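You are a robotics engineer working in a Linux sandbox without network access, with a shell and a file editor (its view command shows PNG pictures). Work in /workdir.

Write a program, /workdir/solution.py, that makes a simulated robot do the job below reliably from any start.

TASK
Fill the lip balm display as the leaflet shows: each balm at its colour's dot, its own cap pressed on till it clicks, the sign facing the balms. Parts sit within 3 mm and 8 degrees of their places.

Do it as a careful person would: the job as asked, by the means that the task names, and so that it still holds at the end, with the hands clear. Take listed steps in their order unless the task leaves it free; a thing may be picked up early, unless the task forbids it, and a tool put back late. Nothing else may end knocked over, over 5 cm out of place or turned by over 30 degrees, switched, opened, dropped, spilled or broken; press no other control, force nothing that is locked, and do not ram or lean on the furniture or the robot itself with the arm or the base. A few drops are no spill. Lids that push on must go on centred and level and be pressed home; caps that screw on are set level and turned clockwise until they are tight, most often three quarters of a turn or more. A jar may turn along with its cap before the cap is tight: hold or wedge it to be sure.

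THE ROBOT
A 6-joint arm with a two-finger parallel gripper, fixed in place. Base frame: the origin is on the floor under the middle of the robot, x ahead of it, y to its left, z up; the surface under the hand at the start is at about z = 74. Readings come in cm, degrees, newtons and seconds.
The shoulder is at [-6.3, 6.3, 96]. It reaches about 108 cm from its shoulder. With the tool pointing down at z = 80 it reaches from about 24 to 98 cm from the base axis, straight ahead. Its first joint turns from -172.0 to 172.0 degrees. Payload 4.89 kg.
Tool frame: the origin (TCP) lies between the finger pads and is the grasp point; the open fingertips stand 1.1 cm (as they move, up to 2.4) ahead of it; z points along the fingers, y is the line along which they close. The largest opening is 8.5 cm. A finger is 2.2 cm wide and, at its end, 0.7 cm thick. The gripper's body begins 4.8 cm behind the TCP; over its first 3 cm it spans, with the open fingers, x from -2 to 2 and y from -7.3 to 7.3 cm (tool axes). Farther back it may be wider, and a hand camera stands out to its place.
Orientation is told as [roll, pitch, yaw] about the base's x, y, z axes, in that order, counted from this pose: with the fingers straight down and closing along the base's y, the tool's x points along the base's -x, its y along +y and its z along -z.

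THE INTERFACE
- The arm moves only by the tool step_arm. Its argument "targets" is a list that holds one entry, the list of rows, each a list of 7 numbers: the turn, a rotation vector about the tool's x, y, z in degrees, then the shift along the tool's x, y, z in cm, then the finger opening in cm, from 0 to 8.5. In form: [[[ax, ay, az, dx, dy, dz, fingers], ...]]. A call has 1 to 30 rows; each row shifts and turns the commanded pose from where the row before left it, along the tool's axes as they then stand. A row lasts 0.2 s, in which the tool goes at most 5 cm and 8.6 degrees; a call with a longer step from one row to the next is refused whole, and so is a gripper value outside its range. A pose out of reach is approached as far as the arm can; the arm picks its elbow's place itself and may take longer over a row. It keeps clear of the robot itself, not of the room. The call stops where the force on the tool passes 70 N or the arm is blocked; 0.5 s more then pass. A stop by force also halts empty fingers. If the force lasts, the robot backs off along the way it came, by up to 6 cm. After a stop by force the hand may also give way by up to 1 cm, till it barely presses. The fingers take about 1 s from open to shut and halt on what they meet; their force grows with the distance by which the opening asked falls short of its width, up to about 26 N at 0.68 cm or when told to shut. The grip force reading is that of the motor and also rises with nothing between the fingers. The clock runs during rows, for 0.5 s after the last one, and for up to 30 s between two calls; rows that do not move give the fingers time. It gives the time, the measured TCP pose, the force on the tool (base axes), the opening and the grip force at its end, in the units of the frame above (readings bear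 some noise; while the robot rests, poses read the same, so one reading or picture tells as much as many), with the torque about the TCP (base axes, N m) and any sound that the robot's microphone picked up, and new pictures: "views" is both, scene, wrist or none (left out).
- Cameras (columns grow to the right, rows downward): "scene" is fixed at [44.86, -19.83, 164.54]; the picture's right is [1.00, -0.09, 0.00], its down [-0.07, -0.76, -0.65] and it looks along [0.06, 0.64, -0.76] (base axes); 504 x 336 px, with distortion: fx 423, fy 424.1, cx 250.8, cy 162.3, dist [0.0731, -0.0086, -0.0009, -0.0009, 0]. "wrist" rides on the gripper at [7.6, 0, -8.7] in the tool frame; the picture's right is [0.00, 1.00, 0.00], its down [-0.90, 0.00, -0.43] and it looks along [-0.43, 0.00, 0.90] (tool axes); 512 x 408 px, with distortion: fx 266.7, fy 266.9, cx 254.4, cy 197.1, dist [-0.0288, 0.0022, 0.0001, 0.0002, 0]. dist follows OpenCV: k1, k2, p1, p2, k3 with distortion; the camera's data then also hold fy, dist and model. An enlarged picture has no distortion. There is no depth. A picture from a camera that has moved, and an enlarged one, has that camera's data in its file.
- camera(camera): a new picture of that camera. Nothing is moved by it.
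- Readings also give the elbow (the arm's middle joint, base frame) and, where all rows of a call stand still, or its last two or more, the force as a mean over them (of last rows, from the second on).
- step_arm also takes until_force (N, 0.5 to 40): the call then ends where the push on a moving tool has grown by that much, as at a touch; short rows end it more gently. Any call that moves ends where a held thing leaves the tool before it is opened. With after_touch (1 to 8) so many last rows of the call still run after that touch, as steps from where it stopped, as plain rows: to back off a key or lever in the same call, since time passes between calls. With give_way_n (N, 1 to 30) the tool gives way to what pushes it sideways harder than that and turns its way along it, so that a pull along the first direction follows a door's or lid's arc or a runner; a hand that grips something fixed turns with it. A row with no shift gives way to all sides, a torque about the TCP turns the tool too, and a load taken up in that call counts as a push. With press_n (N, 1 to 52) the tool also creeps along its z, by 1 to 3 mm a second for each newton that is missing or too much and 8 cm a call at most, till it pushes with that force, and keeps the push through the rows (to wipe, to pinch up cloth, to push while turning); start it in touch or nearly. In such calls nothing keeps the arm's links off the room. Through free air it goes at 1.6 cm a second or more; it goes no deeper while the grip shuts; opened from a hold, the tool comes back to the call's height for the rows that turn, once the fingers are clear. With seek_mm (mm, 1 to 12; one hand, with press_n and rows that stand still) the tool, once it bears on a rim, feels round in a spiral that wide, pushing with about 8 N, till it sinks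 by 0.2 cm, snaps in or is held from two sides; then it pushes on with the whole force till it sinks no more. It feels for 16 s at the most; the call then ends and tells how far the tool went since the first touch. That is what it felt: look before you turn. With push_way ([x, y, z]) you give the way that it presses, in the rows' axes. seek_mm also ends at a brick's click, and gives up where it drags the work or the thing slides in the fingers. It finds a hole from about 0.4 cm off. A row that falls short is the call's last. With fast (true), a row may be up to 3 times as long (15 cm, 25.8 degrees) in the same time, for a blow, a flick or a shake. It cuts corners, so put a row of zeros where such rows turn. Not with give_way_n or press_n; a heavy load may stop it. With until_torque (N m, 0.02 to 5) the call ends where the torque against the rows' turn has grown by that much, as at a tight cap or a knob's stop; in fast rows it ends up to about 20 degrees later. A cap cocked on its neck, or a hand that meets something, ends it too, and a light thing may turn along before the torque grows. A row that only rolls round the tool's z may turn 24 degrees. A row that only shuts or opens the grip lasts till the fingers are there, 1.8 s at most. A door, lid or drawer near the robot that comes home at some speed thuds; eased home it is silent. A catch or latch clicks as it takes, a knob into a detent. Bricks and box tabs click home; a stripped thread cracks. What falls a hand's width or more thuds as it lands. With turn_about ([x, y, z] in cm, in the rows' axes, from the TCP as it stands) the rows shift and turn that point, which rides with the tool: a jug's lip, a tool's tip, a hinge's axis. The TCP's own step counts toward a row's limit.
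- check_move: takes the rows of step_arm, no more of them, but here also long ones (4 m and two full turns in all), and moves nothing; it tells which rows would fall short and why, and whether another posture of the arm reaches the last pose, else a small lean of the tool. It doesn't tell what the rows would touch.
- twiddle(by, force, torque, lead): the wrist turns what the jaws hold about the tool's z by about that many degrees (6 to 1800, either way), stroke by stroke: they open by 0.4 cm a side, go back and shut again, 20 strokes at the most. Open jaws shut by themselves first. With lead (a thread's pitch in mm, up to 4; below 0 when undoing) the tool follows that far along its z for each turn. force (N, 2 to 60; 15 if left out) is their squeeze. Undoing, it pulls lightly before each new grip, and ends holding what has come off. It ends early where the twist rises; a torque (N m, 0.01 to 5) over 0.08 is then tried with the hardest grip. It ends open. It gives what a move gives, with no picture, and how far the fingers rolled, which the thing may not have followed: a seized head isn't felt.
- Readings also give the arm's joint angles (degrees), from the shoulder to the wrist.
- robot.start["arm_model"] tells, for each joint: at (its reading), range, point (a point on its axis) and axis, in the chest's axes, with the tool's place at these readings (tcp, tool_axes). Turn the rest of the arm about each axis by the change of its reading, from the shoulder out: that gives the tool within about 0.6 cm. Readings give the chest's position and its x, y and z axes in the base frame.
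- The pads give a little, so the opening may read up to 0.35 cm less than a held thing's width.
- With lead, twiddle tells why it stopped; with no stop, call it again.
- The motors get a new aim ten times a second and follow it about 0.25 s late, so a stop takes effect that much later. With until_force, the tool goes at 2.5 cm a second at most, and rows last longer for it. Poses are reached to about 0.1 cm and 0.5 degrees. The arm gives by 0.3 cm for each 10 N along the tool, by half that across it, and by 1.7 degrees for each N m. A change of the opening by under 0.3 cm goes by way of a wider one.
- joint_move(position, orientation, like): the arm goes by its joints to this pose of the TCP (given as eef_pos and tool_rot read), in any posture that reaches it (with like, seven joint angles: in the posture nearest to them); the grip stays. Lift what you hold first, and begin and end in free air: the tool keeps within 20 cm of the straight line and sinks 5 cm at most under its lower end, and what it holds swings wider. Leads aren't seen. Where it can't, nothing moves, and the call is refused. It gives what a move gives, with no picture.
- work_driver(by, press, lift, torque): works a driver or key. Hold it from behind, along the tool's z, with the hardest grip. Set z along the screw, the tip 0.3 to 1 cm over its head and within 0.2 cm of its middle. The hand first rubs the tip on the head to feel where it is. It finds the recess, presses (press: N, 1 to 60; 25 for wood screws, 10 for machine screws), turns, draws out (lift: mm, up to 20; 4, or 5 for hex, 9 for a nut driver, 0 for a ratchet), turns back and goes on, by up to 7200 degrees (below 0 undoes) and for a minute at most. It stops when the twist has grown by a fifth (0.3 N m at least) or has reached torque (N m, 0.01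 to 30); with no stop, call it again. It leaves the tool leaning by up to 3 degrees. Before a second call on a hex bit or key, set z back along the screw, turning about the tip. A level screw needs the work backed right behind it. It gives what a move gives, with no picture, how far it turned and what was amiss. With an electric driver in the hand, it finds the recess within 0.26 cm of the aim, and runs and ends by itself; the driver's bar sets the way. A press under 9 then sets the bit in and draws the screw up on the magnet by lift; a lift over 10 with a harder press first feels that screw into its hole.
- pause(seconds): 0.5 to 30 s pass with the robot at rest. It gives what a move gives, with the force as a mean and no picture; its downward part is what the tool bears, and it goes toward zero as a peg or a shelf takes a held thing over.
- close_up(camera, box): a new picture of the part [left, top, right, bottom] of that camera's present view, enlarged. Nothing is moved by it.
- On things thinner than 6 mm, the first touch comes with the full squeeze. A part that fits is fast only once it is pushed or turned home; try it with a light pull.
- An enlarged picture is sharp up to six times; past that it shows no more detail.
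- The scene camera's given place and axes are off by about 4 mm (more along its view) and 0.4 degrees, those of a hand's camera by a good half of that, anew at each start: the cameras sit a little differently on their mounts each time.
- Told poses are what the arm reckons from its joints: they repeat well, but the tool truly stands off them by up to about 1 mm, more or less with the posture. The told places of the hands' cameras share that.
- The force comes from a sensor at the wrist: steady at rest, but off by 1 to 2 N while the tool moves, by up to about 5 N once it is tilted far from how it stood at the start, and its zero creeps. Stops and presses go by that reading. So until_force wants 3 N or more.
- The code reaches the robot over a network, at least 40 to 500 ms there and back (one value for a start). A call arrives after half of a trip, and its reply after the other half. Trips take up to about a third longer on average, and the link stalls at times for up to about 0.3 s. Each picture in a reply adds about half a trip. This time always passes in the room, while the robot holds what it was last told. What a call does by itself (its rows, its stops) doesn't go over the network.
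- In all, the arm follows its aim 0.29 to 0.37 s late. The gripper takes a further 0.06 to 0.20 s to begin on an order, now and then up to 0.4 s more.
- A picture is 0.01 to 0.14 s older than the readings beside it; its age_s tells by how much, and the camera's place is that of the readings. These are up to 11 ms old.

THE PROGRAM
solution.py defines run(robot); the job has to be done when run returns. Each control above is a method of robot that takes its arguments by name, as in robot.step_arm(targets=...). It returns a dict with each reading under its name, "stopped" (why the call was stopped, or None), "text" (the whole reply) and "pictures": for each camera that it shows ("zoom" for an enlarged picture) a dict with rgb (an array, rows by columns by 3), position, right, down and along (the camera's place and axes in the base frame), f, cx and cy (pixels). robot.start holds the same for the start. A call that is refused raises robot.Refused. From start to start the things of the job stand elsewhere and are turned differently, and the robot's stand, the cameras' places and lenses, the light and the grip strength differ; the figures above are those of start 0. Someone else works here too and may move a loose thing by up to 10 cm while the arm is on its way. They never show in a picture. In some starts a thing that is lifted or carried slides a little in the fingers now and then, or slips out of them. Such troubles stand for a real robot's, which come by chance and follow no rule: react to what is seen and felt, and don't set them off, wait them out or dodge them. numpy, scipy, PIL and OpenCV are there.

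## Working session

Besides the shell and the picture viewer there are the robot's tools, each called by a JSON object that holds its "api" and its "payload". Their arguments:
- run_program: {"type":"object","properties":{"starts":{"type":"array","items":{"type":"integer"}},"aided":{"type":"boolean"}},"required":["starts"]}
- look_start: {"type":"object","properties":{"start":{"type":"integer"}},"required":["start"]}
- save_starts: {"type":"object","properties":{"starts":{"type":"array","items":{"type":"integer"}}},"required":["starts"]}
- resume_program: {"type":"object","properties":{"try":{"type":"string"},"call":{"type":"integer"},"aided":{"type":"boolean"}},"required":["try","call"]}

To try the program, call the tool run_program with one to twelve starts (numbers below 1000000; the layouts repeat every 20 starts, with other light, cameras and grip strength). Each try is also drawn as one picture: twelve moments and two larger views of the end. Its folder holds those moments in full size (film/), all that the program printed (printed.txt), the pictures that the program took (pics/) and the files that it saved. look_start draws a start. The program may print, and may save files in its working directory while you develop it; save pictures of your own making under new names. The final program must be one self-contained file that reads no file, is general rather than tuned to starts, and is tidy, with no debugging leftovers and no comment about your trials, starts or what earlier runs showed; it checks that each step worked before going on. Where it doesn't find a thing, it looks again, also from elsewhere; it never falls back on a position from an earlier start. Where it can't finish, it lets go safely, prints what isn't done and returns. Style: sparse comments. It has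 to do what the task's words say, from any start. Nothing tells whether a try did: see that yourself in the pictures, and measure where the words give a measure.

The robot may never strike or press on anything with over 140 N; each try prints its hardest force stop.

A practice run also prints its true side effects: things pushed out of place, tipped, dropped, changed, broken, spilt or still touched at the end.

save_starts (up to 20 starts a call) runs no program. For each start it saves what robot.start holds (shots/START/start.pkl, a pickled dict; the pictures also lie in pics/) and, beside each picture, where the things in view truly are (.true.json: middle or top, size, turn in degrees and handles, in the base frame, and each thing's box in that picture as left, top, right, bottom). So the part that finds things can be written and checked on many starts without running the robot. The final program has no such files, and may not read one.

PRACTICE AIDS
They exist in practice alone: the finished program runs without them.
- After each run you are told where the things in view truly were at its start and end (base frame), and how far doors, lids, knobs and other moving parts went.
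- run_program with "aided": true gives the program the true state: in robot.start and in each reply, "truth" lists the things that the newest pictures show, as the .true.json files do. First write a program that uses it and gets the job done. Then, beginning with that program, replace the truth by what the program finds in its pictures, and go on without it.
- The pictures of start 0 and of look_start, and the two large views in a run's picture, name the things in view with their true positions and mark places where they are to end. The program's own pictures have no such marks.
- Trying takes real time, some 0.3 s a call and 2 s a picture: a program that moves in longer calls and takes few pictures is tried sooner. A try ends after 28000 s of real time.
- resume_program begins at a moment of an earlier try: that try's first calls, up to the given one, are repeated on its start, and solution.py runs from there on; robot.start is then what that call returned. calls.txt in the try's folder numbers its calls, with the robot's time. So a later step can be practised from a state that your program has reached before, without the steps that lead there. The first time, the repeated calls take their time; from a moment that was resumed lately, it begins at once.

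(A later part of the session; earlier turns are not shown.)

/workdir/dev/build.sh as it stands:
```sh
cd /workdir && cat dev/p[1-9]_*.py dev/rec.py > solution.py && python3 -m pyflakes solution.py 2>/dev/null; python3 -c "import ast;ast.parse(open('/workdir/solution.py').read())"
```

```bash
cd /workdir && cat dev/p5_find.py dev/p6_plan.py
```

```text
# ---------------------------------------------------------------- finding things

BLOCK_SPREAD = np.array([1, 1, 1, 3, 3, 3.])
WIDE_REACHES = (.8, .6, .4, .25, .15, .1, .1)
LEAST_AGREEMENT = .4
GRID_STEP = .2
GRID = GRID_STEP * np.stack(np.meshgrid(np.arange(-19, 20), np.arange(-19, 20)), -1)
CIRCLE = np.column_stack([BEARINGS, np.zeros(len(BEARINGS))])


def middle_of(kind, T):
    return apply(T, (0, 0, SIGN_HALF[2] if kind == 'sign' else LENGTH[kind] / 2))


def turned_over(kind, T):
    """The same coloured stretch, with foot and top exchanged."""
    return T @ pose((0, 0, sum(PAINTED[kind])), turn(Y, 180))


def is_same(kind, A, B, reach, degrees):
    """Whether two poses cover the same place, whichever end is the top."""
    middle = (0, 0, np.mean(PAINTED[kind]))
    return norm(apply(A, middle) - apply(B, middle)) < reach and abs(A[:3, 2] @ B[:3, 2]) >= np.cos(np.radians(degrees)) - 1e-9


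def guess_block(views, z):
    """Block poses that would explain the coloured dots in the pictures, likeliest first."""
    dots = []
    for view in views:
        for colour in COLOURS:
            for blob in view.blobs(colour, view.scale(view.at_height(view.centre, z))):
                point = view.at_height(blob.middle, z)
                slant = abs(unit(point - view.eye)[2])
                if .2 < blob.area / view.scale(point) ** 2 / slant < 1.7 and not blob.cut:
                    dots.append((HOLE_X[colour], point))
    found = []
    for (xa, a), (xb, b) in combinations(dots, 2):
        if xa != xb and abs(norm(b - a) / abs(xb - xa) - 1) < .12:
            way = unit((b - a) * (xb - xa))
            near = [(x, p) for x, p in dots if norm(a + (x - xa) * way - p) < 1]
            axes = turn(Z, heading(way))
            origin = np.mean([p - axes @ (x, DOT_Y, 0) for x, p in near], 0)
            found.append((len({x for x, _ in near}), abs(xb - xa), pose(origin, axes)))
    return [T for count, _, T in sorted(found, key=lambda f: f[:2], reverse=True) if count >= 3]


def calibrate(views, block_poses):
    """The error of the camera's mount that makes the block stand still from view to view."""
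    marks = np.array([(x, y, 0) for x in HOLE_X.values() for y in (DOT_Y, HOLE_Y, SLOT_Y)])
    seen = [view.project(apply(T, marks)) for view, T in zip(views, block_poses)]

    def misses(x):
        points, parts = apply(block_poses[0] @ twist(x[:6]), marks), [x[6:9] / 3, x[9:] * 20]
        for view, pixels in zip(views, seen):
            view.pose = view.told @ twist(x[6:])
            parts.append((view.project(points) - pixels).ravel() / (.25 * view.scale(points.mean(0))))
        return np.concatenate(parts)

    x = least_squares(misses, np.zeros(12), x_scale=[1, 1, 1, .05, .05, .05] * 2).x
    error = .25 * np.sqrt(np.mean(misses(x)[6:] ** 2))
    return twist(x[6:]), block_poses[0] @ twist(x[:6]), error


def is_upright(T):
    return abs(T[2, 2]) > .7


def patch_outline(view, kind, T):
    """How far the coloured stretch reaches along each bearing; a balm's neck hides the far half of its rim."""
    eye, rims = apply(inverse(T), view.eye), []
    for s, side in zip(PAINTED[kind], (-1, 1)):
        hidden = kind == 'balm' and side * (eye[2] - s) > 0
        rims.append(CIRCLE[(CIRCLE @ unit(eye * (1, 1, 0)) > -.3) | (not hidden)] * RADIUS[kind] + Z * s)
    return (view.project(apply(T, np.vstack(rims))) @ BEARINGS.T).max(0)


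def guess_part(view, blob, kind, supports):
    """The standing and the lying pose on each support that would best give this patch."""
    middle, found = np.mean(PAINTED[kind]), {}
    for axis, floors in product([Z] + [turn(Z, a) @ X for a in range(0, 180, 12)], (supports[:2], supports)):
        pixel, lift = blob.middle, middle if axis[2] else RADIUS[kind]
        for _ in range(2):
            ray = view.rays(pixel)
            index, depth = first_hit(floors, view.eye - lift * Z, ray[None])
            centre = view.eye + min(depth[0], 200) * ray
            T = along(centre - axis * middle, axis)
            miss = blob.outline - patch_outline(view, kind, T)
            shift = 2 * miss @ BEARINGS / len(BEARINGS)
            pixel = pixel + shift
        error, key = np.std(miss - BEARINGS @ shift), (axis[2], index[0])
        if index[0] >= 0 and error < found.get(key, (.7 * view.scale(centre),))[0]:
            found[key] = error, T
    return [T for _, T in found.values()]


def agreement(views, part, T, others):
    """From 0 to 1, how well the pictures show the part's colour where this pose has it, and nowhere near."""
    solids, middle = placed(T, part_solids(*part)), middle_of(part[0], T)
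    paints = np.array([s.paint or '' for s in solids] + [''])
    areas = np.zeros(3)
    for view in views:
        pixels = view.project(middle) + GRID * view.scale(middle)
        if not view.inside(pixels).any():
            continue
        rays = view.rays(pixels)
        index, depth = first_hit(solids, view.eye, rays)
        expected = paints[index] == part[1]
        near = view.inside(pixels) & (cv2.dilate(expected.astype(np.uint8), np.ones((11, 11), np.uint8)) > 0)
        depth = np.where(index >= 0, depth, norm(middle - view.eye))[near]
        screens = view.blockers + list(others)
        front, ahead = first_hit(screens, view.eye, rays[near])
        known = (ahead > depth - .3) & ~np.array([s.paint == part[1] for s in screens] + [False])[front]
        seen, expected = view.sample(part[1], pixels)[near][known], expected[near][known]
        areas += GRID_STEP ** 2 * np.array([seen[expected].sum(), (1 - seen[expected]).sum(), seen[~expected].sum()])
    both, missing, extra = areas
    # Lettering hides part of a balm's colour.
    return both / (both + missing * (.4 if part[0] == 'balm' else .8) + 2.5 * extra + .5)


def settle(views, part, T, others):
    """Fits a part that rests on something; several pictures can tell its height and slope too."""
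    free = len(views) > 1
    spread = (1, 1, .06, .5, .5, .01) if is_upright(T) else (.3 if free else .06, 1, 1, 20, 8 if free else .5, .01)
    return fit_edges(views, part_solids(*part), T, np.array(spread), others, (.5, .35, .2, .12, .1)).pose


def candidates(part, views, desk):
    """(Agreement, pose) for the places where a loose part may be, best first; which end is its top is left open."""
    (kind, colour), supports = part, desk.supports()
    marks = [] if desk.block is None else placed(desk.block, block_marks())
    twins = [s._replace(half=s.half + .15) for s in desk.part_solids([part]) + marks if s.paint == colour]
    others = desk.solids([part]) + twins
    solid = supports[:2] + placed(desk.mat, HOLDERS + LEAFLET)
    guesses = [desk.loose[part]] if part in desk.loose else []
    guesses += [desk.block @ desk.home(part)] if desk.has_home(part) else []
    for view in views:
        for blob in view.blobs(colour, view.scale(view.at_height(view.centre, desk.height))):
            point = view.at_height(blob.middle, desk.height + 1)
            x, y, _ = apply(inverse(desk.mat), point)
            on_desk = DESK_X[0] < x < DESK_X[1] and DESK_Y[0] < y < DESK_Y[1] + 4
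            if on_desk and .7 < blob.area / view.scale(point) ** 2 < 16:
                guesses += guess_part(view, blob, kind, supports)

    def ranked(poses):
        poses = [T for T in poses if clearance(moved_balls(T, part_balls(kind)), solid) > -.9
                 and clearance(moved_balls(T, part_balls(kind)[3:]), supports[2:]) > -.9]
        return sorted(((agreement(views, part, T, others), T) for T in poses), key=lambda c: -c[0])

    tried = []
    for value, T in ranked(guesses):
        close = [other for other in tried if is_same(kind, T, other, 4, 90)]
        if value > .15 and len(tried) < 6 and len(close) < 3 and not any(is_same(kind, T, c, .4, 15) for c in close):
            tried.append(T)
    return [c for c in ranked(settle(views, part, T, others) for T in tried) if c[0] > LEAST_AGREEMENT]


def locate(parts, views, desk):
    """Poses for those of the parts that the pictures show; a balm and its cap may not share a patch."""
    found = {}
    for colour in COLOURS:
        own = [part for part in parts if part[1] == colour]
        options = [candidates(part, views, desk) + [(LEAST_AGREEMENT, None)] for part in own]
        picks = [pick for pick in product(*options) if len(pick) < 2 or any(T is None for _, T in pick)
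                 or norm(pick[0][1][:2, 3] - pick[1][1][:2, 3]) > 4]
        best = max(picks, key=lambda pick: sum(value for value, _ in pick))
        found.update({part: T for part, (_, T) in zip(own, best) if T is not None})
    return found


def white_outline(views, T, others):
    """How sharp the pictures are where a balm in this pose would have its white foot and neck."""
    solids = [s._replace(paint=None if s.paint else 'print') for s in placed(T, part_solids('balm', 'red'))]
    slopes = [np.zeros(1)]
    for view in views:
        for _, points, normals in visible_edges(view, solids, others):
            s = apply(inverse(T), points)[:, 2]
            keep = (abs(s - PAINTED['balm'][0]) > .1) & (abs(s - PAINTED['balm'][1]) > .1)
            span = int(.07 * view.scale(points[0])) + 1
            lines = view.project(points)[:, None] + np.arange(-span, span + 1.)[:, None] * normals[:, None]
            light = np.log(view.sample('rgb', lines) + .05)
            slopes.append(np.minimum(norm(np.gradient(light, axis=1)).max(1), .12)[keep])
    return np.concatenate(slopes).mean()


def hollowness(view, T):
    """How uneven the end of a cap that faces the camera is, or None if it cannot be seen well."""
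    facing = unit(view.eye - middle_of('cap', T)) @ T[:3, 2]
    rings = np.array([CIRCLE * r + Z * (LENGTH['cap'] if facing > 0 else 0) for r in (.15, .35, .52, .6, .73)])
    points = apply(T, rings)
    if abs(facing) < .3 or not view.shows(points).all():
        return None
    light = view.sample('dark', view.project(points))
    return abs(light[4] - light[3]).mean() + light[:4].std()


def is_reversed(views, kind, T, others):
    """Whether this pose has top and foot the wrong way round, or None if the pictures do not tell."""
    if kind == 'balm':
        as_is, reverse = (white_outline(views, P, others) + 1e-6 for P in (T, turned_over(kind, T)))
        note('ends', as_is / reverse)
        if is_upright(T):
            return as_is / reverse < (.7 if T[2, 2] > 0 else 1.4)
        return None if 1 / 1.3 < as_is / reverse < 1.3 else as_is < reverse
    ends = [(hollowness(view, T), (view.eye - middle_of(kind, T)) @ T[:3, 2] > 0) for view in views]
    note('ends', ends)
    votes = {(hollow > .3) == is_top for hollow, is_top in ends if hollow is not None}
    return votes.pop() if len(votes) == 1 else None


# ---------------------------------------------------------------- choosing grasps and places

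Grasp = namedtuple('Grasp', 'pose opening')
TIP = 2.39
# Where the fingertips come to lie, from the part's foot.
GRIP_AT = {'balm': 2.7, 'cap': .35, 'sign': 7.6}
THICKNESS = {'balm': 1.6, 'cap': 1.7, 'sign': .4}
# How far each part goes in past its mouth, and how high over that it is lined up.
TRAVEL = {'balm': SOCKET_DEPTH, 'cap': LENGTH['balm'] - NECK_FOOT, 'sign': SOCKET_DEPTH}
HOVER = 1.2
MOST_TILT_TO_FIT, MOST_TILT_TO_STAND = 33, 62
# The camera would meet the desk beyond this tilt; a squat cap rights itself from what is left.
MOST_TILT_WITH_CAP = 45


def upright_tilt(held):
    """The tilt of the hand at which a part with this pose in the tool's frame stands upright."""
    axis = TOOL_DOWN @ held[:3, 2]
    return 90. if abs(axis[1]) > .7 else np.degrees(np.arctan2(axis[0], axis[2]))


def in_hand(tool, T, kind):
    """The pose that a part takes in the tool's frame once the pads have centred it."""
    held = inverse(tool) @ T
    if abs(held[1, 2]) > .7:
        return shifted(held, -Y * middle_of(kind, held)[1])
    z, y = unit(held[:3, 2] * (1, 0, 1)), Y * (np.sign(held[1, 1]) if kind == 'sign' else 1)
    return pose(held[:3, 3] * (1, 0, 1), np.column_stack([np.cross(y, z), y, z]))


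def resting(kind, T, floor):
    """The pose that a part settles into when it is let go just over the floor."""
    middle = middle_of(kind, T)
    if is_upright(T):
        return pose((*middle[:2], floor))
    axis = unit(T[:3, 2] * (1, 1, 0))
    return along(np.r_[middle[:2], floor + RADIUS[kind]] - axis * LENGTH[kind] / 2, axis)


def grasp_options(kind, T):
    """Yields (cost, tool pose, width): first those from which the part can be fitted or stood up."""
    axis = T[:3, 2]

    def at(tip, axes):
        return pose(tip - TIP * axes[:, 2], axes)

    if kind == 'sign':
        for yaw, tilt in product((0, 180), (0, 10, -10, 20, -20, 30, -30)):
            yield abs(tilt) / 8, T @ at(GRIP_AT[kind] * Z, tool_axes(yaw, tilt)), THICKNESS[kind]
    elif is_upright(T):
        tilts = (0, 7, -7, 14, -14, 22, -22, 30, -30) if axis[2] > 0 else (45, -45, 35, -35, 55, -55)
        foot = T[:3, 3] if axis[2] > 0 else apply(T, LENGTH[kind] * Z)
        for yaw, tilt in product(range(0, 360, 15), tilts):
            rise = max(GRIP_AT[kind], .25 + 1.1 * abs(np.sin(np.radians(tilt))))
            tip = foot + rise * axis * np.sign(axis[2])
            yield abs(abs(tilt) - abs(tilts[0])) / 8, at(tip, tool_axes(yaw, tilt)), THICKNESS[kind]
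    else:
        for side, lean, lift in product((1, -1), (45, 40, 50, 35, 55, 30, 60, 15, 0, -15, -30), (0, .2)):
            sin, cos = abs(np.sin(np.radians(lean))), np.cos(np.radians(lean))
            tip = apply(T, (1.1 * cos + (.05 if kind == 'cap' else 2.3)) * Z)
            tip[2] += .2 + lift + 1.1 * sin - RADIUS[kind]
            cost = 5 * lift + (abs(lean - 45) / 15 if lean >= 30 else 8 + abs(lean) / 15)
            yield cost, at(tip, tool_axes(heading(-side * axis), side * lean)), THICKNESS[kind]
        for yaw, offset in product((90, -90), (0, .5, -.5)) if kind == 'cap' else ():
            axes = tool_axes(heading(axis) + yaw)
            yield 10 + abs(offset), at(middle_of(kind, T) + offset * axes[:, 0] - .6 * Z, axes), LENGTH[kind]


def by_cost(options, extra_cost):
    """Yields the options in the order of their cost plus a dearer extra one, which is None where they fail."""
    waiting = []
    for cost, option in sorted(options, key=lambda o: o[0]) + [(np.inf, None)]:
        waiting.sort(key=lambda w: w[0])
        while waiting and waiting[0][0] <= cost:
            yield waiting.pop(0)[1]
        extra = None if option is None else extra_cost(option)
        if extra is not None:
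            waiting.append((cost + extra, option))


class Planner:
    """Lists the hand's poses for taking and leaving parts, best first."""

    def __init__(self, hand):
        self.hand, self.desk = hand, hand.desk

    def turn_cost(self, T):
        """Prefers the middle of the wrist's range and, with a load, little turning."""
        arm, radial = self.hand.arm, abs(wrap(tool_angles(T)[0] - heading(T[:3, 3]))) / 150
        return radial / 2 + norm(arm.angles(T) - arm.angles(arm.aim)) / 70 if self.hand.load else radial

    def crowding(self, T, rise, opening, solids, wanted=1.):
        """A cost for coming down to T among these solids, or None if the hand would touch them."""
        if self.hand.gap(T, solids[:2], opening) < .03:
            return None
        gap = self.hand.gap(T, solids[2:], opening)
        for share in (1, .5, .25):
            gap = min(gap, self.hand.gap(shifted(T, share * rise * Z), solids[2:], opening)) if gap > 0 else gap
        return 5 * max(0, wanted - gap) ** 2 / wanted ** 2 if gap > .12 else None

    def approach_rise(self, T):
        return max(5., self.desk.height + 8.3 - apply(T, TIP * Z)[2])

    def grasp_cost(self, part, grasp):
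        on_its_balm = part[0] == 'cap' and is_same('cap', self.desk.loose[part], self.desk.block @ self.desk.home(part), 1, 20)
        solids = self.desk.solids([part] + [('balm', part[1])] * on_its_balm)
        return self.crowding(grasp.pose, self.approach_rise(grasp.pose), grasp.opening, solids)

    def grasps(self, part, T):
        options = [(cost + self.turn_cost(G) + dearer, Grasp(G, round(width + room, 1)))
                   for cost, G, width in grasp_options(part[0], T) for room, dearer in ((1.6, 0), (.8, 1.2))]
        return by_cost(options, lambda grasp: self.grasp_cost(part, grasp))

    def fittings(self, part, held):
        """Tool poses that hold the part in its place."""
        kind, goal = part[0], self.desk.block @ self.desk.home(part)
        if abs(upright_tilt(held)) > MOST_TILT_TO_FIT:
            return iter(())
        solids = self.desk.solids([part, ('balm', part[1])])
        mouth = apply(goal, TRAVEL[kind] * Z * (kind != 'cap'))

        def extra_cost(T):
            cost = self.crowding(T, TRAVEL[kind] + HOVER, round(THICKNESS[kind] + .8, 1), solids)
            eye = (shifted(T, (TRAVEL[kind] + HOVER) * Z) @ self.hand.mount)[:3, 3]
            hidden = (first_hit(solids, eye, unit(mouth + CIRCLE - eye))[1] < norm(mouth - eye) - 1.5).mean()
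            return None if cost is None else cost + 2 * hidden

        poses = [goal @ pose(axes=turn(Z, spin)) @ inverse(held) for spin in range(0, 1 if kind == 'sign' else 360, 15)]
        return by_cost([(self.turn_cost(T), T) for T in poses], extra_cost)

    def rests(self, part, held):
        """Tool poses that leave the part on a free patch of the desk: upright if that can be, else lying."""
        kind, tilt = part[0], upright_tilt(held)
        if abs(tilt) > MOST_TILT_TO_STAND:
            tilt -= 90 * np.sign(tilt)
        if kind == 'cap':
            tilt = min(tilt, MOST_TILT_WITH_CAP)
        solids, here = self.desk.solids([part]), self.hand.arm.pose[:3, 3]
        opening = round(max(self.hand.arm.width, THICKNESS[kind]) + 1.6, 1)
        options = []
        for x, y in product(range(-45, 46, 5), (-14, -18, -22)):
            spot = self.desk.on_mat(x, y)
            room = clearance(np.array([[*spot + Z, 0]]), solids[2:])
            if room < 4.5 or not 42 < norm(spot[:2]) < 80:
                continue
            for yaw in range(0, 360, 30):
                T = pose(spot, tool_axes(yaw, tilt))
                ends = apply(T @ held, [0 * Z, LENGTH[kind] * Z])
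                low = ends[:, 2].min() - RADIUS[kind] * norm((T @ held)[:2, 2])
                low = min(low, apply(T, [(-1.1, 0, TIP), (1.1, 0, TIP)])[:, 2].min() - .06)
                T = shifted(T, spot - np.r_[ends.mean(0)[:2], low])
                options.append((norm((spot - here)[:2]) / 15 + (9 - room) / 3 + self.turn_cost(T), T))
        return by_cost(options, lambda T: self.crowding(T, 6, opening, solids, 2.5))
```

```bash
cd /workdir && cat dev/p7_eyes.py dev/p8_job.py
```

```text
# ---------------------------------------------------------------- looking

ROUND_PARTS = list(product(('balm', 'cap'), COLOURS))
FAR_SPOT, NEAR_SPOT = np.array([-2.9, 0, 25.7]), np.array([0, 0, 11.])
# Sweeps over the desk: where to look, in the mat's frame, and how the hand is turned from facing the wall.
SWEEPS = ([(-36, -8, 0), (-12, -8, 0), (12, -8, 0), (36, -8, 0)],
          [(42, 3, -45), (20, 0, 30), (-5, 0, -40), (-25, 3, 50), (-45, 3, -30)],
          [(-45, -24, 0), (-15, -24, 0), (15, -24, 0), (45, -24, -30)])


def name_of(part):
    return ' '.join(word for word in part[::-1] if word)


class Eyes:
    """Finds and measures things with the hand's camera, and notes them on the desk."""

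    def __init__(self, hand):
        self.hand, self.desk = hand, hand.desk
        self.ends_known, self.seen_in = set(), {}

    def forget(self, part):
        self.ends_known.discard(part)
        self.seen_in.pop(part, None)

    def look_from(self, target, spot, yaw, tilts=(0, 8, 16, 24), skip=()):
        """Brings the camera to see the target, as near to this yaw as it can; False if it cannot."""
        turns = sorted(product((0, 15, -15, 30, -30, 50, -50), tilts), key=lambda c: abs(c[0]) / 2 + abs(c[1] - tilts[0]))
        choices = [(yaw + by, tilt) for by, tilt in turns]
        return self.hand.travel_to_first(self.hand.view_poses(target, spot, choices, skip)) is not None

    def sweep(self, stops):
        views = []
        for x, y, yaw in stops:
            if self.look_from(self.desk.on_mat(x, y), FAR_SPOT, heading(self.desk.mat[:3, 1]) + yaw, skip=self.desk.parts()):
                views.append(self.hand.snap())
        return views

    def find_mat(self):
        hand, pictures = self.hand, self.hand.robot.start['pictures']
        scene = View(pictures['scene'])
        views = [scene, View(pictures['wrist'], None, placed(hand.arm.pose, hand_solids(hand.arm.width)))]
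        centre = scene.at_height(scene.centre, TABLE_GUESS + MAT_HEIGHT)
        for swing in (None, 0, -30, 30):
            if swing is not None:
                yaw = heading(centre) + swing
                hand.arm.line(pose(turn(Z, yaw) @ (42, 0, TABLE_GUESS + 34), tool_axes(yaw, 25)))
                views.append(hand.snap())
            place, yaw, score = fit_mat(views, centre, heading(centre) - 90, 44, 88)
            note('mat', place, yaw, score)
            if score > .03:
                self.desk.mat = pose((*place, TABLE_GUESS), turn(Z, yaw))
                self.desk.loose[SIGN] = self.desk.mat @ SIGN_HOME
                return
        raise Trouble('the mat is not to be seen')

    def refit_mat(self, views):
        place, yaw, score = fit_mat(views, self.desk.on_mat(0, 0, MAT_HEIGHT), heading(self.desk.mat[:3, 0]), 4, 4)
        note('mat again', place, yaw, score)
        if score < .03:
            raise Trouble('the mat is not where it seemed to be')
        self.desk.mat = pose((*place, self.desk.height), turn(Z, yaw))
        self.desk.loose[SIGN] = self.desk.mat @ SIGN_HOME

    def fit_block(self, views, start, spread=BLOCK_SPREAD, reaches=WIDE_REACHES):
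        inserts = [s for part, T in self.desk.fitted.items() for s in placed(start @ T, part_solids(*part))]
        fit = fit_edges(views, block_marks(), start, spread, inserts, reaches)
        note('block', fit.share, fit.count, (fit.pose - start)[:3, 3])
        return fit.pose if fit.share > .6 and fit.count > 60 else None

    def find_block(self, views):
        """Looks for the block in these pictures, and for as long as need be in further ones."""
        for stops in ((),) + SWEEPS:
            views = views + self.sweep(stops)
            guesses = guess_block(views, self.desk.height + BLOCK_HEIGHT + MAT_HEIGHT / 2)
            for guess in ([] if self.desk.block is None else [self.desk.block]) + guesses[:4]:
                found = self.fit_block(views, guess)
                if found is not None:
                    self.desk.block = found
                    return
        raise Trouble('the block is not to be seen')

    def block_picture(self, xs=(-11, 11)):
        return self.hand.snap(apply(self.desk.block, [(x, y, 0) for x in xs for y in (-3.6, 3.2)]))

    def calibrate(self):
        """Learns how the camera sits on the hand, and the desk's height, from the block seen from several sides."""
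        desk, views, poses = self.desk, [], []
        facing = heading(desk.mat[:3, 1])
        for yaw, tilt in [(-90, 0), (-30, 0), (0, 25), (30, 0), (90, 0), (0, -15)] * 3:
            if len(views) < 6 and self.look_from(apply(desk.block, .01 * Z), np.array([2., 0, 14]), facing + yaw, (tilt,)):
                view = self.block_picture()
                found = self.fit_block([view], desk.block)
                if found is None:
                    views, poses = [], []
                    self.find_block([self.hand.snap()])
                else:
                    views.append(view), poses.append(found)
        if len(views) < 3:
            raise Trouble('too few views of the block')
        mount_error, block, error = calibrate(views, poses)
        note('calibrated', len(views), error, mount_error[:3, 3])
        if error > .06:
            raise Trouble('the views of the block disagree')
        self.hand.mount_error, desk.block = mount_error, block
        base = apply(inverse(desk.mat) @ block, ball_grid(np.linspace(-12, 12, 49), (-3.5, 0, 3.5), (-BLOCK_HEIGHT,), 0)[:, :3])
        on_mat = (abs(base[:, :2]) < MAT_HALF).all(1)
        desk.mat = shifted(desk.mat, Z * (base[:, 2] - MAT_HEIGHT * on_mat).min())
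        note('height', desk.height)

    def find_parts(self, views):
        """Finds all loose balms and caps anew in these pictures."""
        desk = self.desk
        for part in ROUND_PARTS:
            desk.loose.pop(part, None)
        for _ in range(2):
            missing = [part for part in ROUND_PARTS if part not in desk.parts() and part != self.hand.holding]
            desk.loose.update(locate(missing, views, desk))
        self.ends_known.clear()
        self.seen_in = {part: views for part in desk.loose}
        note('survey', len(views), [name_of(p) for p in ROUND_PARTS if p not in desk.parts()])

    def search(self, part, near=None):
        """Sweeps the desk, and looks about the place where it was lost, until the part has been seen."""
        views, around = [], []
        if near is not None:
            x, y, _ = apply(inverse(self.desk.mat), near)
            around = [[(x, y, -50), (x, y, 50)]]
        for stops in [SWEEPS[0]] + around + list(SWEEPS[1:]):
            views = views + self.sweep(stops)
            if stops is SWEEPS[0]:
                self.find_block(views)
            self.find_parts(views)
            if part in self.desk.loose:
                return
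        raise Trouble(f'the {name_of(part)} is not to be seen')

    def examine(self, part):
        """Measures a loose part in a close picture, and tells its top from its foot if the pictures show that."""
        desk, kind, view = self.desk, part[0], self.part_picture(part)
        before, others = desk.loose[part], desk.solids([part])
        unmoved = agreement([view], part, settle([view], part, before, others), others) > LEAST_AGREEMENT
        views = self.seen_in[part] = (self.seen_in.get(part, []) if unmoved else []) + [view]
        T = locate([part], views, desk).get(part)
        if T is None:
            del desk.loose[part]
            raise Trouble(f'the {name_of(part)} is not where it was')
        T = settle([view], part, T if T[:3, 2] @ before[:3, 2] > 0 else turned_over(kind, T), others)
        if not is_same(kind, T, before, 1.5, 25):
            self.ends_known.discard(part)
        wrong_way = is_reversed([v for v in views if v.scale(T[:3, 3]) > 25], kind, T, others)
        if wrong_way is not None:
            T = turned_over(kind, T) if wrong_way else T
            self.ends_known.add(part)
        note('examined', part, unmoved, wrong_way, middle_of(kind, T), T[:3, 2])
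        desk.loose[part] = T

    def part_picture(self, part):
        kind = part[0]
        return self.hand.snap(middle_of(kind, self.desk.part_pose(part)), 4.2 if kind == 'balm' else 2.8)

    def inspect(self, part):
        """Looks at a lying part from several sides until it is clear which end is its top."""
        T = self.desk.loose[part]
        middle, looks = middle_of(part[0], T), 0
        yaws = sorted((heading(T[:3, 2]) + by for by in (0, 180, 90, 270)), key=lambda a: abs(wrap(a - heading(middle))))
        for yaw in yaws:
            if self.look_from(middle, NEAR_SPOT, yaw, (10, 20, 0, -10), [part]):
                self.examine(part)
                looks += 1
                if looks > 1 and part in self.ends_known or is_upright(self.desk.loose[part]):
                    return

    def sign_pictures(self):
        """Two pictures of the sign's printed face."""
        views, T = [], self.desk.part_pose(SIGN)
        for by in (-30, 30, 0, -55, 55):
            if len(views) < 2 and self.look_from(middle_of('sign', T), np.array([0, 0, 14.]), heading(T[:3, 1]) + by,
                                                 (15, 25, 5, -5), self.desk.parts()):
                views.append(self.hand.snap(middle_of('sign', T), 12))
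        return views

    def measure_sign(self, views):
        others = self.desk.solids([SIGN])[2:]
        fit = fit_edges(views, sign_face(), self.desk.part_pose(SIGN), np.array([1, 1, .5, 4, 1, 3.]), others, WIDE_REACHES)
        stripe = [view.sample(colour, view.project(apply(fit.pose, [at])))[0] for view in views
                  for colour, at in STRIPE.items() if view.shows(apply(fit.pose, [at]), others)[0]]
        note('sign', len(views), fit.share, fit.count, np.mean(stripe), middle_of('sign', fit.pose))
        if fit.share < .55 or not stripe or np.mean(stripe) < .5:
            raise Trouble('the sign is not where it was')
        return fit.pose

    def measure_load(self, resting=False):
        """Measures how the held part sits in the fingers; unless it still rests on something, it may have slid."""
        hand = self.hand
        (part, held), tool = hand.load, hand.arm.pose
        kind, T = part[0], tool @ held
        if part == SIGN:
            view, shape = hand.snap(apply(T, [(x, 0, 10) for x in (1.5 * held[0, 0], 9 * held[0, 0])]), .7, False), sign_top()
        else:
            view, shape = hand.snap(middle_of(kind, T), 2.8 if kind == 'balm' else 2, False), part_solids(*part)
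        if resting:
            starts, spread = [T], (.2, .08, .08) if is_upright(T) else (.08, .08, .2)
        else:
            ways = [-Z] if abs(upright_tilt(held)) < 20 else [-Z, tool[:3, 2], unit(tool[:3, 2] * 1.4 + Z)]
            starts = [T] + [shifted(T, slide * way) for way in ways for slide in (.35, .7, 1.1)]
            spread = (.03 if len(ways) == 1 else .3, .05, .4)
        turns = (.2, .2, .4) if part == SIGN else (.3, 1., .01)
        fits = [fit_edges([view], shape, start, np.r_[spread, turns], (), (.25, .15, .1, .08, .08)) for start in starts]
        best = max(fits, key=lambda fit: fit.share + (part != SIGN and agreement([view], part, fit.pose, [])))
        drift = inverse(T) @ best.pose
        note('load', best.share, best.count, best.swell, drift[:3, 3], np.degrees(cv2.Rodrigues(drift[:3, :3])[0]))
        hand.load = part, inverse(tool) @ best.pose

    def measure_place(self, part):
        """Measures the block about the part's place and, for a cap, its balm; False if the block was elsewhere."""
        desk, (kind, colour) = self.desk, part
        middle = np.clip(HOLE_X.get(colour, 0), -5, 5)
        view = self.block_picture((-11, 11) if part == SIGN else (middle - 6, middle + 6))
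        found = self.fit_block([view], desk.block, np.array([.5, .5, .2, 1, 1, 2.]))
        if found is None:
            self.find_block([self.hand.snap()])
            return False
        desk.block, balm = found, ('balm', colour)
        if kind == 'cap':
            self.check_fitted(balm, [self.hand.snap(apply(desk.part_pose(balm), 4.5 * Z), 2.8)])
        return True

    def check_fitted(self, part, views):
        """Checks that a part sits in its place, and notes just how."""
        desk, kind = self.desk, part[0]
        T, others = desk.block @ desk.home(part), desk.solids([part])
        if part == SIGN:
            found, value = self.measure_sign(views), 1
        else:
            spread = np.array((.04, .04, .1, 2, 2, .01) if kind == 'balm' else (.15, .15, .15, 2, 2, .01))
            found = fit_edges(views, part_solids(*part), T, spread, others, (.4, .25, .15, .1, .1)).pose
            dots = [s._replace(half=s.half + .15) for s in placed(desk.block, block_marks()) if s.paint == part[1]]
            value = agreement(views, part, found, others + dots)
        off = norm(middle_of(kind, found) - middle_of(kind, T))
        note('fitted', part, value, off, (inverse(T) @ found)[:3, 3], angle(found[:3, 2], T[:3, 2]))
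        if value > LEAST_AGREEMENT and off < .3 and angle(found[:3, 2], T[:3, 2]) < 8:
            desk.fitted[part] = inverse(desk.block) @ found
            return
        desk.fitted.pop(part)
        if value > LEAST_AGREEMENT:
            desk.loose[part] = found
        if kind == 'balm':
            desk.fitted.pop(('cap', part[1]), None)
        raise Trouble(f'the {name_of(part)} is not in its place')


# ---------------------------------------------------------------- the job

MOST_TRIES = 10


class Job:
    def __init__(self, robot):
        self.desk = Desk()
        self.hand = Hand(robot, self.desk)
        self.arm, self.eyes, self.planner = self.hand.arm, Eyes(self.hand), Planner(self.hand)
        self.lost_at, self.misses = {}, Counter()

    def has_grip(self):
        return self.arm.width > .6 * THICKNESS[self.hand.holding[0]]

    def feel(self, goal, force, stride=.08):
        """Creeps toward goal until it meets this force; returns whether it did."""
        stopped = self.arm.line(goal, stride, until_force=force)
        note('feel', bool(stopped), (goal - self.arm.pose)[:3, 3], self.arm.force)
        if self.hand.load and not self.has_grip():
            raise Trouble(f'the {name_of(self.hand.holding)} has slipped out')
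        return bool(stopped)

    def choose_grasp(self, part):
        """The best grasp from which the part can be fitted or, failing that, be left somewhere better."""
        T, fallback = self.desk.loose[part], None
        for grasp in islice(self.planner.grasps(part, T), 30):
            held = in_hand(grasp.pose, T, part[0])
            fits = next(self.planner.fittings(part, held), None) is not None
            rests = not (fits or fallback or part == SIGN) and next(self.planner.rests(part, held), None) is not None
            if (fits or rests) and self.hand.route(shifted(grasp.pose, self.planner.approach_rise(grasp.pose) * Z)):
                if fits or T[2, 2] < .7:
                    return grasp
                fallback = grasp
        if fallback is None:
            raise Trouble(f'no way to take the {name_of(part)}')
        return fallback

    def approach(self, part):
        """Brings the open hand over the part; returns the grasp, corrected by a last look."""
        desk, eyes, kind = self.desk, self.eyes, part[0]
        self.arm.grip(3.2)
        for _ in range(4):
            if part == SIGN:
                desk.loose[SIGN] = eyes.measure_sign(eyes.sign_pictures())
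            elif not is_upright(desk.loose[part]) and part not in eyes.ends_known:
                eyes.inspect(part)
            before, grasp = desk.loose[part], self.choose_grasp(part)
            rise = self.planner.approach_rise(grasp.pose)
            note('grasp', part, tool_angles(grasp.pose), grasp.opening)
            self.arm.grip(grasp.opening)
            self.hand.travel(shifted(grasp.pose, rise * Z))
            if part == SIGN:
                return grasp
            eyes.examine(part)
            now = desk.loose[part]
            goal = shifted(grasp.pose, middle_of(kind, now) - middle_of(kind, before))
            if (now[:3, 2] @ before[:3, 2] > 0 and is_same(kind, now, before, 1.2, 6)
                    and self.planner.grasp_cost(part, grasp._replace(pose=goal)) is not None):
                return grasp._replace(pose=goal)
        raise Trouble(f'the {name_of(part)} does not look the same twice')

    def pick(self, part):
        hand, arm, kind = self.hand, self.arm, part[0]
        grasp = self.approach(part)
        rise = self.planner.approach_rise(grasp.pose)
        hand.move(shifted(grasp.pose, (rise - 1) * Z))
        hand.move(shifted(grasp.pose, .5 * Z), .5, until_force=6)
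        if self.feel(grasp.pose, 4, .1):
            hand.rise(.15)
        arm.grip(0.)
        T = self.desk.loose.pop(part)
        note('gripped', arm.width, arm.force)
        self.eyes.forget(part)
        if not -.25 < arm.width - THICKNESS[kind] < .45:
            arm.grip(grasp.opening)
            raise Trouble(f'the {name_of(part)} is not between the fingers')
        hand.load = part, in_hand(arm.pose, T, kind)
        self.eyes.measure_load(resting=True)
        hand.rise(4.5 if is_upright(T) else 3)

    def let_go(self, room):
        """Opens the fingers by this much; returns the pose that the part had."""
        held, self.hand.load = self.hand.load[1], None
        T = self.arm.pose @ held
        self.arm.grip(round(self.arm.width + room, 1))
        return T

    def set_down(self):
        hand, (part, held) = self.hand, self.hand.load
        above = hand.travel_to_first(shifted(T, 2.5 * Z) for T in self.planner.rests(part, held))
        if above is None:
            raise Trouble(f'no place to leave the {name_of(part)}')
        note('rest', tool_angles(above))
        if not self.feel(shifted(above, -1.1 * Z), 4, .3):
            self.feel(shifted(above, -3.2 * Z), 3)
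        hand.rise(.05)
        self.desk.loose[part] = resting(part[0], self.let_go(1.6), self.desk.height)
        self.misses[part] = 0
        hand.rise(6)

    def line_up(self, part):
        """Holds the part over its place, as both are seen from there; returns the tool's pose for seating it."""
        hand, arm, desk = self.hand, self.arm, self.desk
        rise = TRAVEL[part[0]] + HOVER
        for _ in range(4):
            hovers = (shifted(T, rise * desk.block[:3, 2]) for T in self.planner.fittings(*hand.load))
            if hand.travel_to_first(hovers) is None:
                return None
            for _ in range(3):
                if not self.has_grip():
                    raise Trouble(f'the {name_of(part)} has slipped out')
                self.eyes.measure_load()
                if not self.eyes.measure_place(part):
                    break
                goal, now = desk.block @ desk.home(part), arm.pose @ hand.load[1]
                change = goal[:3, :3] @ now[:3, :3].T if part == SIGN else swing(now[:3, 2], goal[:3, 2])
                error, (x, y, z) = np.degrees(norm(cv2.Rodrigues(change)[0].ravel())), apply(inverse(goal), now[:3, 3])
                note('line up', error, x, y, z - rise)
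                if error < (.5 if part == SIGN else 2.5) and np.hypot(x, y) < .6:
                    return shifted(arm.aim, (goal - now)[:3, 3])
                if error > 8 or np.hypot(x, y) > 1.5:
                    break
                axes = change @ arm.aim[:3, :3]
                hand.move(pose(apply(goal, rise * Z) - axes @ hand.load[1][:3, 3], axes), 1.)
        raise Trouble(f'the {name_of(part)} will not line up')

    def insert(self, part, seat):
        hand, arm, kind = self.hand, self.arm, part[0]
        up, mouth = (self.desk.block @ self.desk.home(part))[:3, 2], TRAVEL[kind]

        def at(height):
            return shifted(seat, height * up)

        def height():
            return (arm.pose - seat)[:3, 3] @ up

        arm.sounds.clear()
        hand.move(at(max(height(), mouth + .8)), 1.)
        if not self.feel(at(mouth + .4), 5, .3):
            self.feel(at(.6), 8)
        if height() > mouth - .4:
            arm.seek(-up, 9)
            note('sought', height(), arm.reading['text'][:200], (arm.aim - at(height()))[:3, 3])
            seat = shifted(arm.aim, -height() * up)
        if height() < mouth - .4:
            self.feel(at(-1.3 if kind == 'cap' else -.7), 15 if kind == 'cap' else 5)
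            if kind == 'cap' and not arm.sounds:
                self.feel(shifted(arm.aim, -1.2 * up), 22)
        note('seated', height(), arm.force, arm.sounds)
        if not (arm.sounds if kind == 'cap' else height() < mouth - .7):
            self.misses[part] += 1
            hand.move(at(height() + mouth + HOVER), 1.)
            raise Trouble(f'the {name_of(part)} does not go home')
        hand.move(shifted(arm.aim, up * .03 * max(arm.force @ up, 0)))
        self.let_go(.9)
        self.desk.fitted[part] = self.desk.home(part)
        hand.move(shifted(arm.aim, 5 * up), 1.5)

    def advance(self, part):
        """Takes the part one step on: into its place, or onto the desk where it is easier to take."""
        desk, eyes = self.desk, self.eyes
        if not self.hand.load:
            if part not in desk.loose and part != SIGN:
                eyes.search(part, self.lost_at.get(part))
            desk.loose.setdefault(SIGN, desk.mat @ SIGN_HOME) if SIGN not in desk.fitted else None
            self.lost_at[part] = desk.loose[part][:3, 3]
            self.pick(part)
        seat = self.line_up(part) if self.misses[part] < 2 or part == SIGN else None
        if seat is not None:
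            self.insert(part, seat)
            if part != SIGN:
                eyes.check_fitted(part, [eyes.part_picture(part)])
        elif part == SIGN:
            raise Trouble('no way to the slot')
        else:
            self.set_down()

    def check_display(self):
        desk, eyes = self.desk, self.eyes
        views = eyes.sign_pictures()
        eyes.find_block(views)
        for part in [SIGN] + ROUND_PARTS:
            eyes.check_fitted(part, views)

    def recover(self):
        """Raises the hand after a failed step, and notes whether it still holds its load."""
        hand = self.hand
        if hand.load and not self.has_grip():
            self.lost_at[hand.holding], hand.load = self.arm.pose[:3, 3], None
        self.arm.line(shifted(self.arm.aim, max(0, self.desk.height + 9 - hand.lowest(self.arm.aim)) * Z), 1.5)

    def get_bearings(self):
        eyes = self.eyes
        eyes.find_mat()
        views = eyes.sweep(SWEEPS[0])
        eyes.refit_mat(views)
        eyes.find_block(views)
        eyes.calibrate()
        for view in views:
            view.pose = view.told @ self.hand.mount_error
        eyes.refit_mat(views)
        eyes.find_parts(views)

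    def left(self):
        return [part for part in ROUND_PARTS + [SIGN] if part not in self.desk.fitted]

    def work(self):
        self.get_bearings()
        desk, tries = self.desk, Counter()
        while True:
            left = self.left()
            due = [part for part in left if part[0] == left[0][0]]
            part = self.hand.holding or min(due, default=None, key=lambda p: (
                tries[p] // 3, p in desk.loose and not is_upright(desk.loose[p])))
            tries[part] += 1
            if tries[part] > MOST_TRIES:
                return False
            try:
                if part is None:
                    self.check_display()
                    return True
                self.advance(part)
            except Trouble as trouble:
                print(f'trying again: {trouble}')
                self.recover()


def run(robot):
    job = Job(robot)
    done = job.work()
    job.recover()
    print('done' if done else 'not done: ' + ', '.join(map(name_of, job.left())))
```

```bash
cd /workdir && sed -i "s/solids = self.desk.solids(\[part\] + \[('balm', part\[1\])\] \* on_its_balm)/solids = self.desk.solids([part, ('balm', part[1])] if on_its_balm else [part])/" dev/p6_plan.py && sh dev/build.sh && cat dev/t9.py dev/rec.py dev/n.sh && time python3 dev/t9.py 2>&1 | tail -80; nproc
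```

```text
exec(open('/workdir/dev/load.py').read())
# kinematic dry run of the plans
def note(*a): pass
class R: pass
for st in (range(20) if len(sys.argv)<2 else map(int,sys.argv[1:])):
  TR={t['name']:t for t in json.load(open(glob.glob(f'shots/{st}/pics/000_scene*.true.json')[0]))['things']}
  for flip in (0,1)[:1+any(t['tilt']>45 for t in TR.values())]:
    r=R(); r.start=pickle.load(open(f'shots/{st}/start.pkl','rb'))
    job=Job(r); desk,hand,pl,arm=job.desk,job.hand,job.planner,job.arm; arm.reading=dict(arm.reading); rows=[0]
    def line(goal,stride=4,**o):
        rows[0]+=arm.steps_needed(arm.aim,goal,stride,1.8*stride if stride>1 else 3)+4; arm.aim=goal; y,t,ro=tool_angles(goal); arm.reading.update(eef_pos=goal[:3,3],tool_rot=[ro,-t,y])
    def width(w): arm.opening=w; arm.reading['width']=w
    arm.line=line
    desk.mat=pose([*(np.array(TR['header sign']['centre'][:2])-[21.55,-15.9]),74],turn(Z,-45))
    b=TR['marble display block']; desk.block=pose(np.array(b['centre'])+1.5*Z,turn(Z,b['yaw'])); desk.loose[SIGN]=desk.mat@SIGN_HOME
    for kind,c in ROUND_PARTS:
        t=TR.get(f'{c} lip balm' if kind=='balm' else f'{c} balm cap')
        if t is None: continue
        a=turn(Z,t['yaw']+90+180*flip)@X if t['tilt']>45 else Z
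        desk.loose[kind,c]=along(np.array(t['centre'])-a*LENGTH[kind]/2,a)
    out=[]; t0=time.time()
    for part in sorted(ROUND_PARTS,key=lambda p:(p[0],p in desk.loose and not is_upright(desk.loose[p])))+[SIGN]:
        n=(part[1] or ' ')[0]+part[0][0]; steps=[]
        try:
          while part in desk.loose and len(steps)<5:
            width(3.2); g=job.choose_grasp(part); width(g.opening); hand.travel(shifted(g.pose,pl.approach_rise(g.pose)*Z)); line(g.pose)
            T=desk.loose.pop(part); hand.load=part,in_hand(g.pose,T,part[0]); width(THICKNESS[part[0]]); hand.rise(4.5 if is_upright(T) else 3); rows[0]=0
            h=hand.travel_to_first(shifted(P,(TRAVEL[part[0]]+HOVER)*Z) for P in pl.fittings(*hand.load))
            if h is None:
                if part==SIGN: raise Trouble('no way')
                h=hand.travel_to_first(shifted(P,2.5*Z) for P in pl.rests(*hand.load))
                if h is None: raise Trouble('no rest')
                desk.loose[part]=resting(part[0],shifted(h,-2.5*Z)@hand.load[1],74)
            steps.append('%.0f>%.0f(%.0fs)'%(tool_angles(g.pose)[1],tool_angles(h)[1],rows[0]/5)); hand.load=None; hand.rise(3.5)
        except Trouble as e: steps.append('!!'+str(e)); hand.load=None; desk.loose.pop(part,None)
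        if len(steps)>1 or part==SIGN or '!!' in ''.join(steps): out.append(n+':'+','.join(steps))
        desk.fitted[part]=desk.home(part)
    hand.snap=lambda *a:1
    print(st,flip,' '.join(out),'views',len(job.eyes.sign_pictures()),'%.1fs'%(time.time()-t0),flush=True)


import pickle as _pickle, time as _time
class _Rec:
    def __init__(s, robot):
        s.r, s.start, s.Refused, s.log = robot, robot.start, robot.Refused, []
        s.keep('start', {}, robot.start, 0)
    def keep(s, name, kw, r, dt):
        r = dict(r); r['pictures'] = {c: {k: v for k, v in p.items() if k != 'rgb'} for c, p in (r.get('pictures') or {}).items()}
        s.log.append((name, kw, r, dt))
    def __getattr__(s, name):
        def call(**kw):
            t = _time.time(); r = getattr(s.r, name)(**kw); s.keep(name, kw, r, _time.time() - t); return r
        return call
_run = run
def run(robot):
    r = _Rec(robot); globals()['REC'] = r; t = _time.time()
    try: _run(r)
    finally:
        _pickle.dump((r.log, globals().get('EXTRA')), open('log.pkl', 'wb'))
        pics = [l[3] for l in r.log[1:] if l[2]['pictures']]
        print('WALL %.0f s, calls %d (%.0f s), pictures %d (%.0f s)' % (_time.time() - t, len(r.log), sum(l[3] for l in r.log), len(pics), sum(pics)))

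def _fmt(v):
    if isinstance(v, (float, np.floating)): return '%.2f' % v
    if isinstance(v, np.ndarray): return '[' + ' '.join(_fmt(float(x)) for x in v.ravel()) + ']'
    if isinstance(v, (list, tuple)): return '(' + ' '.join(_fmt(x) for x in v) + ')'
    return str(v)
def note(*a):
    import builtins
    with open('notes.txt', 'a') as f: f.write('%d t%.0f ' % (len(REC.log) - 1, next(l[2]['t'] for l in REC.log[::-1] if 't' in l[2])) + ' '.join(_fmt(x) for x in a) + '\n')
def print(*a):
    import builtins
    builtins.print(*a); note('PRINT', *a)
    j = globals().get('JOB')
    if j: EXTRA.append((len(REC.log) - 1, _copy.deepcopy(j.desk.__dict__), j.hand.mount_error, _copy.deepcopy(j.hand.load), j.arm.aim))
import copy as _copy
EXTRA = []
_init = Job.__init__
def _keep(self, robot):
    _init(self, robot); globals()['JOB'] = self
Job.__init__ = _keep
# usage: n.sh run from to [exclude-regex]
awk -v a=$2 -v b=$3 '$1>=a && $1<=b' runs/$1/notes.txt | grep -v -E " (${4:-zzz}) " | sed 's/stopped in row \([0-9]*\): /@\1 /; s/; the commanded pose is now the measured one//; s/the force on the tool changed by as much as was asked; the commanded pose now lies on the row.s line, as far along as the tool got/touch/' | cut -c1-170
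0 0 rb:-45>45(6s),-0>-0(7s) oc:45>-45(6s),-0>-0(5s)  s:-0>-0(7s) views 2 5.6s
0 1 rb:15>15(4s),-35>55(6s),-0>-0(7s) oc:-35>45(5s),-0>-0(5s)  s:-0>-0(7s) views 2 5.3s
1 0  s:-0>-0(10s) views 2 4.3s
2 0 gc:-0>-0(7s),45>-45(6s),-0>-0(6s)  s:-0>-0(6s) views 2 5.4s
2 1 gc:-0>-0(6s),-0>-0(1s),-0>-0(1s),-0>-0(1s),-0>-0(1s)  s:-0>-0(6s) views 2 6.8s
3 0 gb:-45>45(6s),-0>-0(6s) oc:-30>45(5s),-0>-0(5s) bc:-0>-0(4s),-45>45(6s),-0>-0(5s)  s:!!no way views 2 9.0s
3 1 gb:45>-45(6s),-0>-0(6s) oc:45>-45(6s),-0>-0(5s) bc:40>-50(6s),-0>-0(5s)  s:!!no way views 2 6.7s
4 0  s:-0>-0(6s) views 2 4.3s
5 0 rc:-35>45(5s),-0>-0(5s) oc:45>-45(6s),-0>-0(6s)  s:-0>-0(7s) views 2 4.5s
5 1 rc:45>-45(6s),-0>-0(5s) oc:-35>45(5s),-0>-0(6s)  s:-0>-0(7s) views 2 4.8s
6 0 ob:-45>45(6s),-0>-0(8s)  s:-0>-0(9s) views 2 4.7s
6 1 ob:-45>45(6s),-0>-0(8s)  s:-0>-0(9s) views 2 4.6s
7 0 yc:45>-45(6s),-0>-0(5s)  s:-0>-0(7s) views 2 3.9s
7 1 yc:-35>45(5s),-0>-0(5s)  s:-0>-0(7s) views 2 4.3s
8 0 pb:45>-45(6s),-0>-0(6s)  s:-0>-0(6s) views 2 5.4s
8 1 pb:-45>45(6s),-0>-0(6s)  s:-0>-0(6s) views 2 5.8s
9 0 rb:-45>45(6s),-0>-0(6s) rc:45>-45(6s),-0>-0(5s)  s:!!no way views 2 7.8s
9 1 rb:-45>45(6s),-0>-0(7s) rc:-35>45(5s),-0>-0(5s)  s:!!no way views 2 6.3s
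10 0  s:-0>-0(6s) views 2 5.9s
11 0 rb:-0>-0(4s),-45>45(6s),-0>-0(6s) gb:-45>45(6s),-0>-0(7s) yc:45>-45(6s),-0>-0(5s)  s:!!no way views 2 6.4s
11 1 rb:-45>45(6s),-0>-0(6s) gb:30>-60(6s),-0>-0(7s) yc:-35>45(5s),-0>-0(5s)  s:!!no way views 2 6.6s
12 0  s:-0>-0(6s) views 2 3.7s
13 0  s:-0>-0(6s) views 2 3.1s
14 0 ob:45>-45(6s),-0>-0(6s)  s:!!no way views 2 4.0s
14 1 ob:30>-60(6s),-0>-0(6s)  s:!!no way views 2 6.8s
15 0  s:-0>-0(6s) views 2 6.4s
16 0 gb:35>-55(6s),-0>-0(5s) gc:-35>45(5s),-0>-0(6s)  s:!!no way views 2 7.5s
16 1 gb:-45>45(6s),-0>-0(4s) gc:45>-45(6s),-0>-0(6s)  s:!!no way views 2 7.6s
17 0 ob:-45>45(6s),-0>-0(8s) pb:45>-45(6s),-0>-0(4s) pc:45>-45(6s),-0>-0(6s)  s:-0>-0(13s) views 2 8.3s
17 1 ob:-35>55(6s),-0>-0(8s) pb:-45>45(6s),-0>-0(4s) pc:-35>45(5s),-0>-0(6s)  s:-0>-0(13s) views 2 8.3s
18 0 gb:45>-45(6s),-0>-0(6s) pb:-45>45(6s),-0>-0(8s) pc:-35>45(5s),-0>-0(4s)  s:-0>-0(6s) views 2 9.1s
18 1 gb:-45>45(6s),-0>-0(6s) pb:45>-45(6s),-0>-0(8s) pc:45>-45(6s),-0>-0(5s)  s:-0>-0(6s) views 2 9.1s
19 0  s:!!no way views 2 6.3s
2
real	3m19.784s
user	3m19.578s
sys	0m0.198s
```

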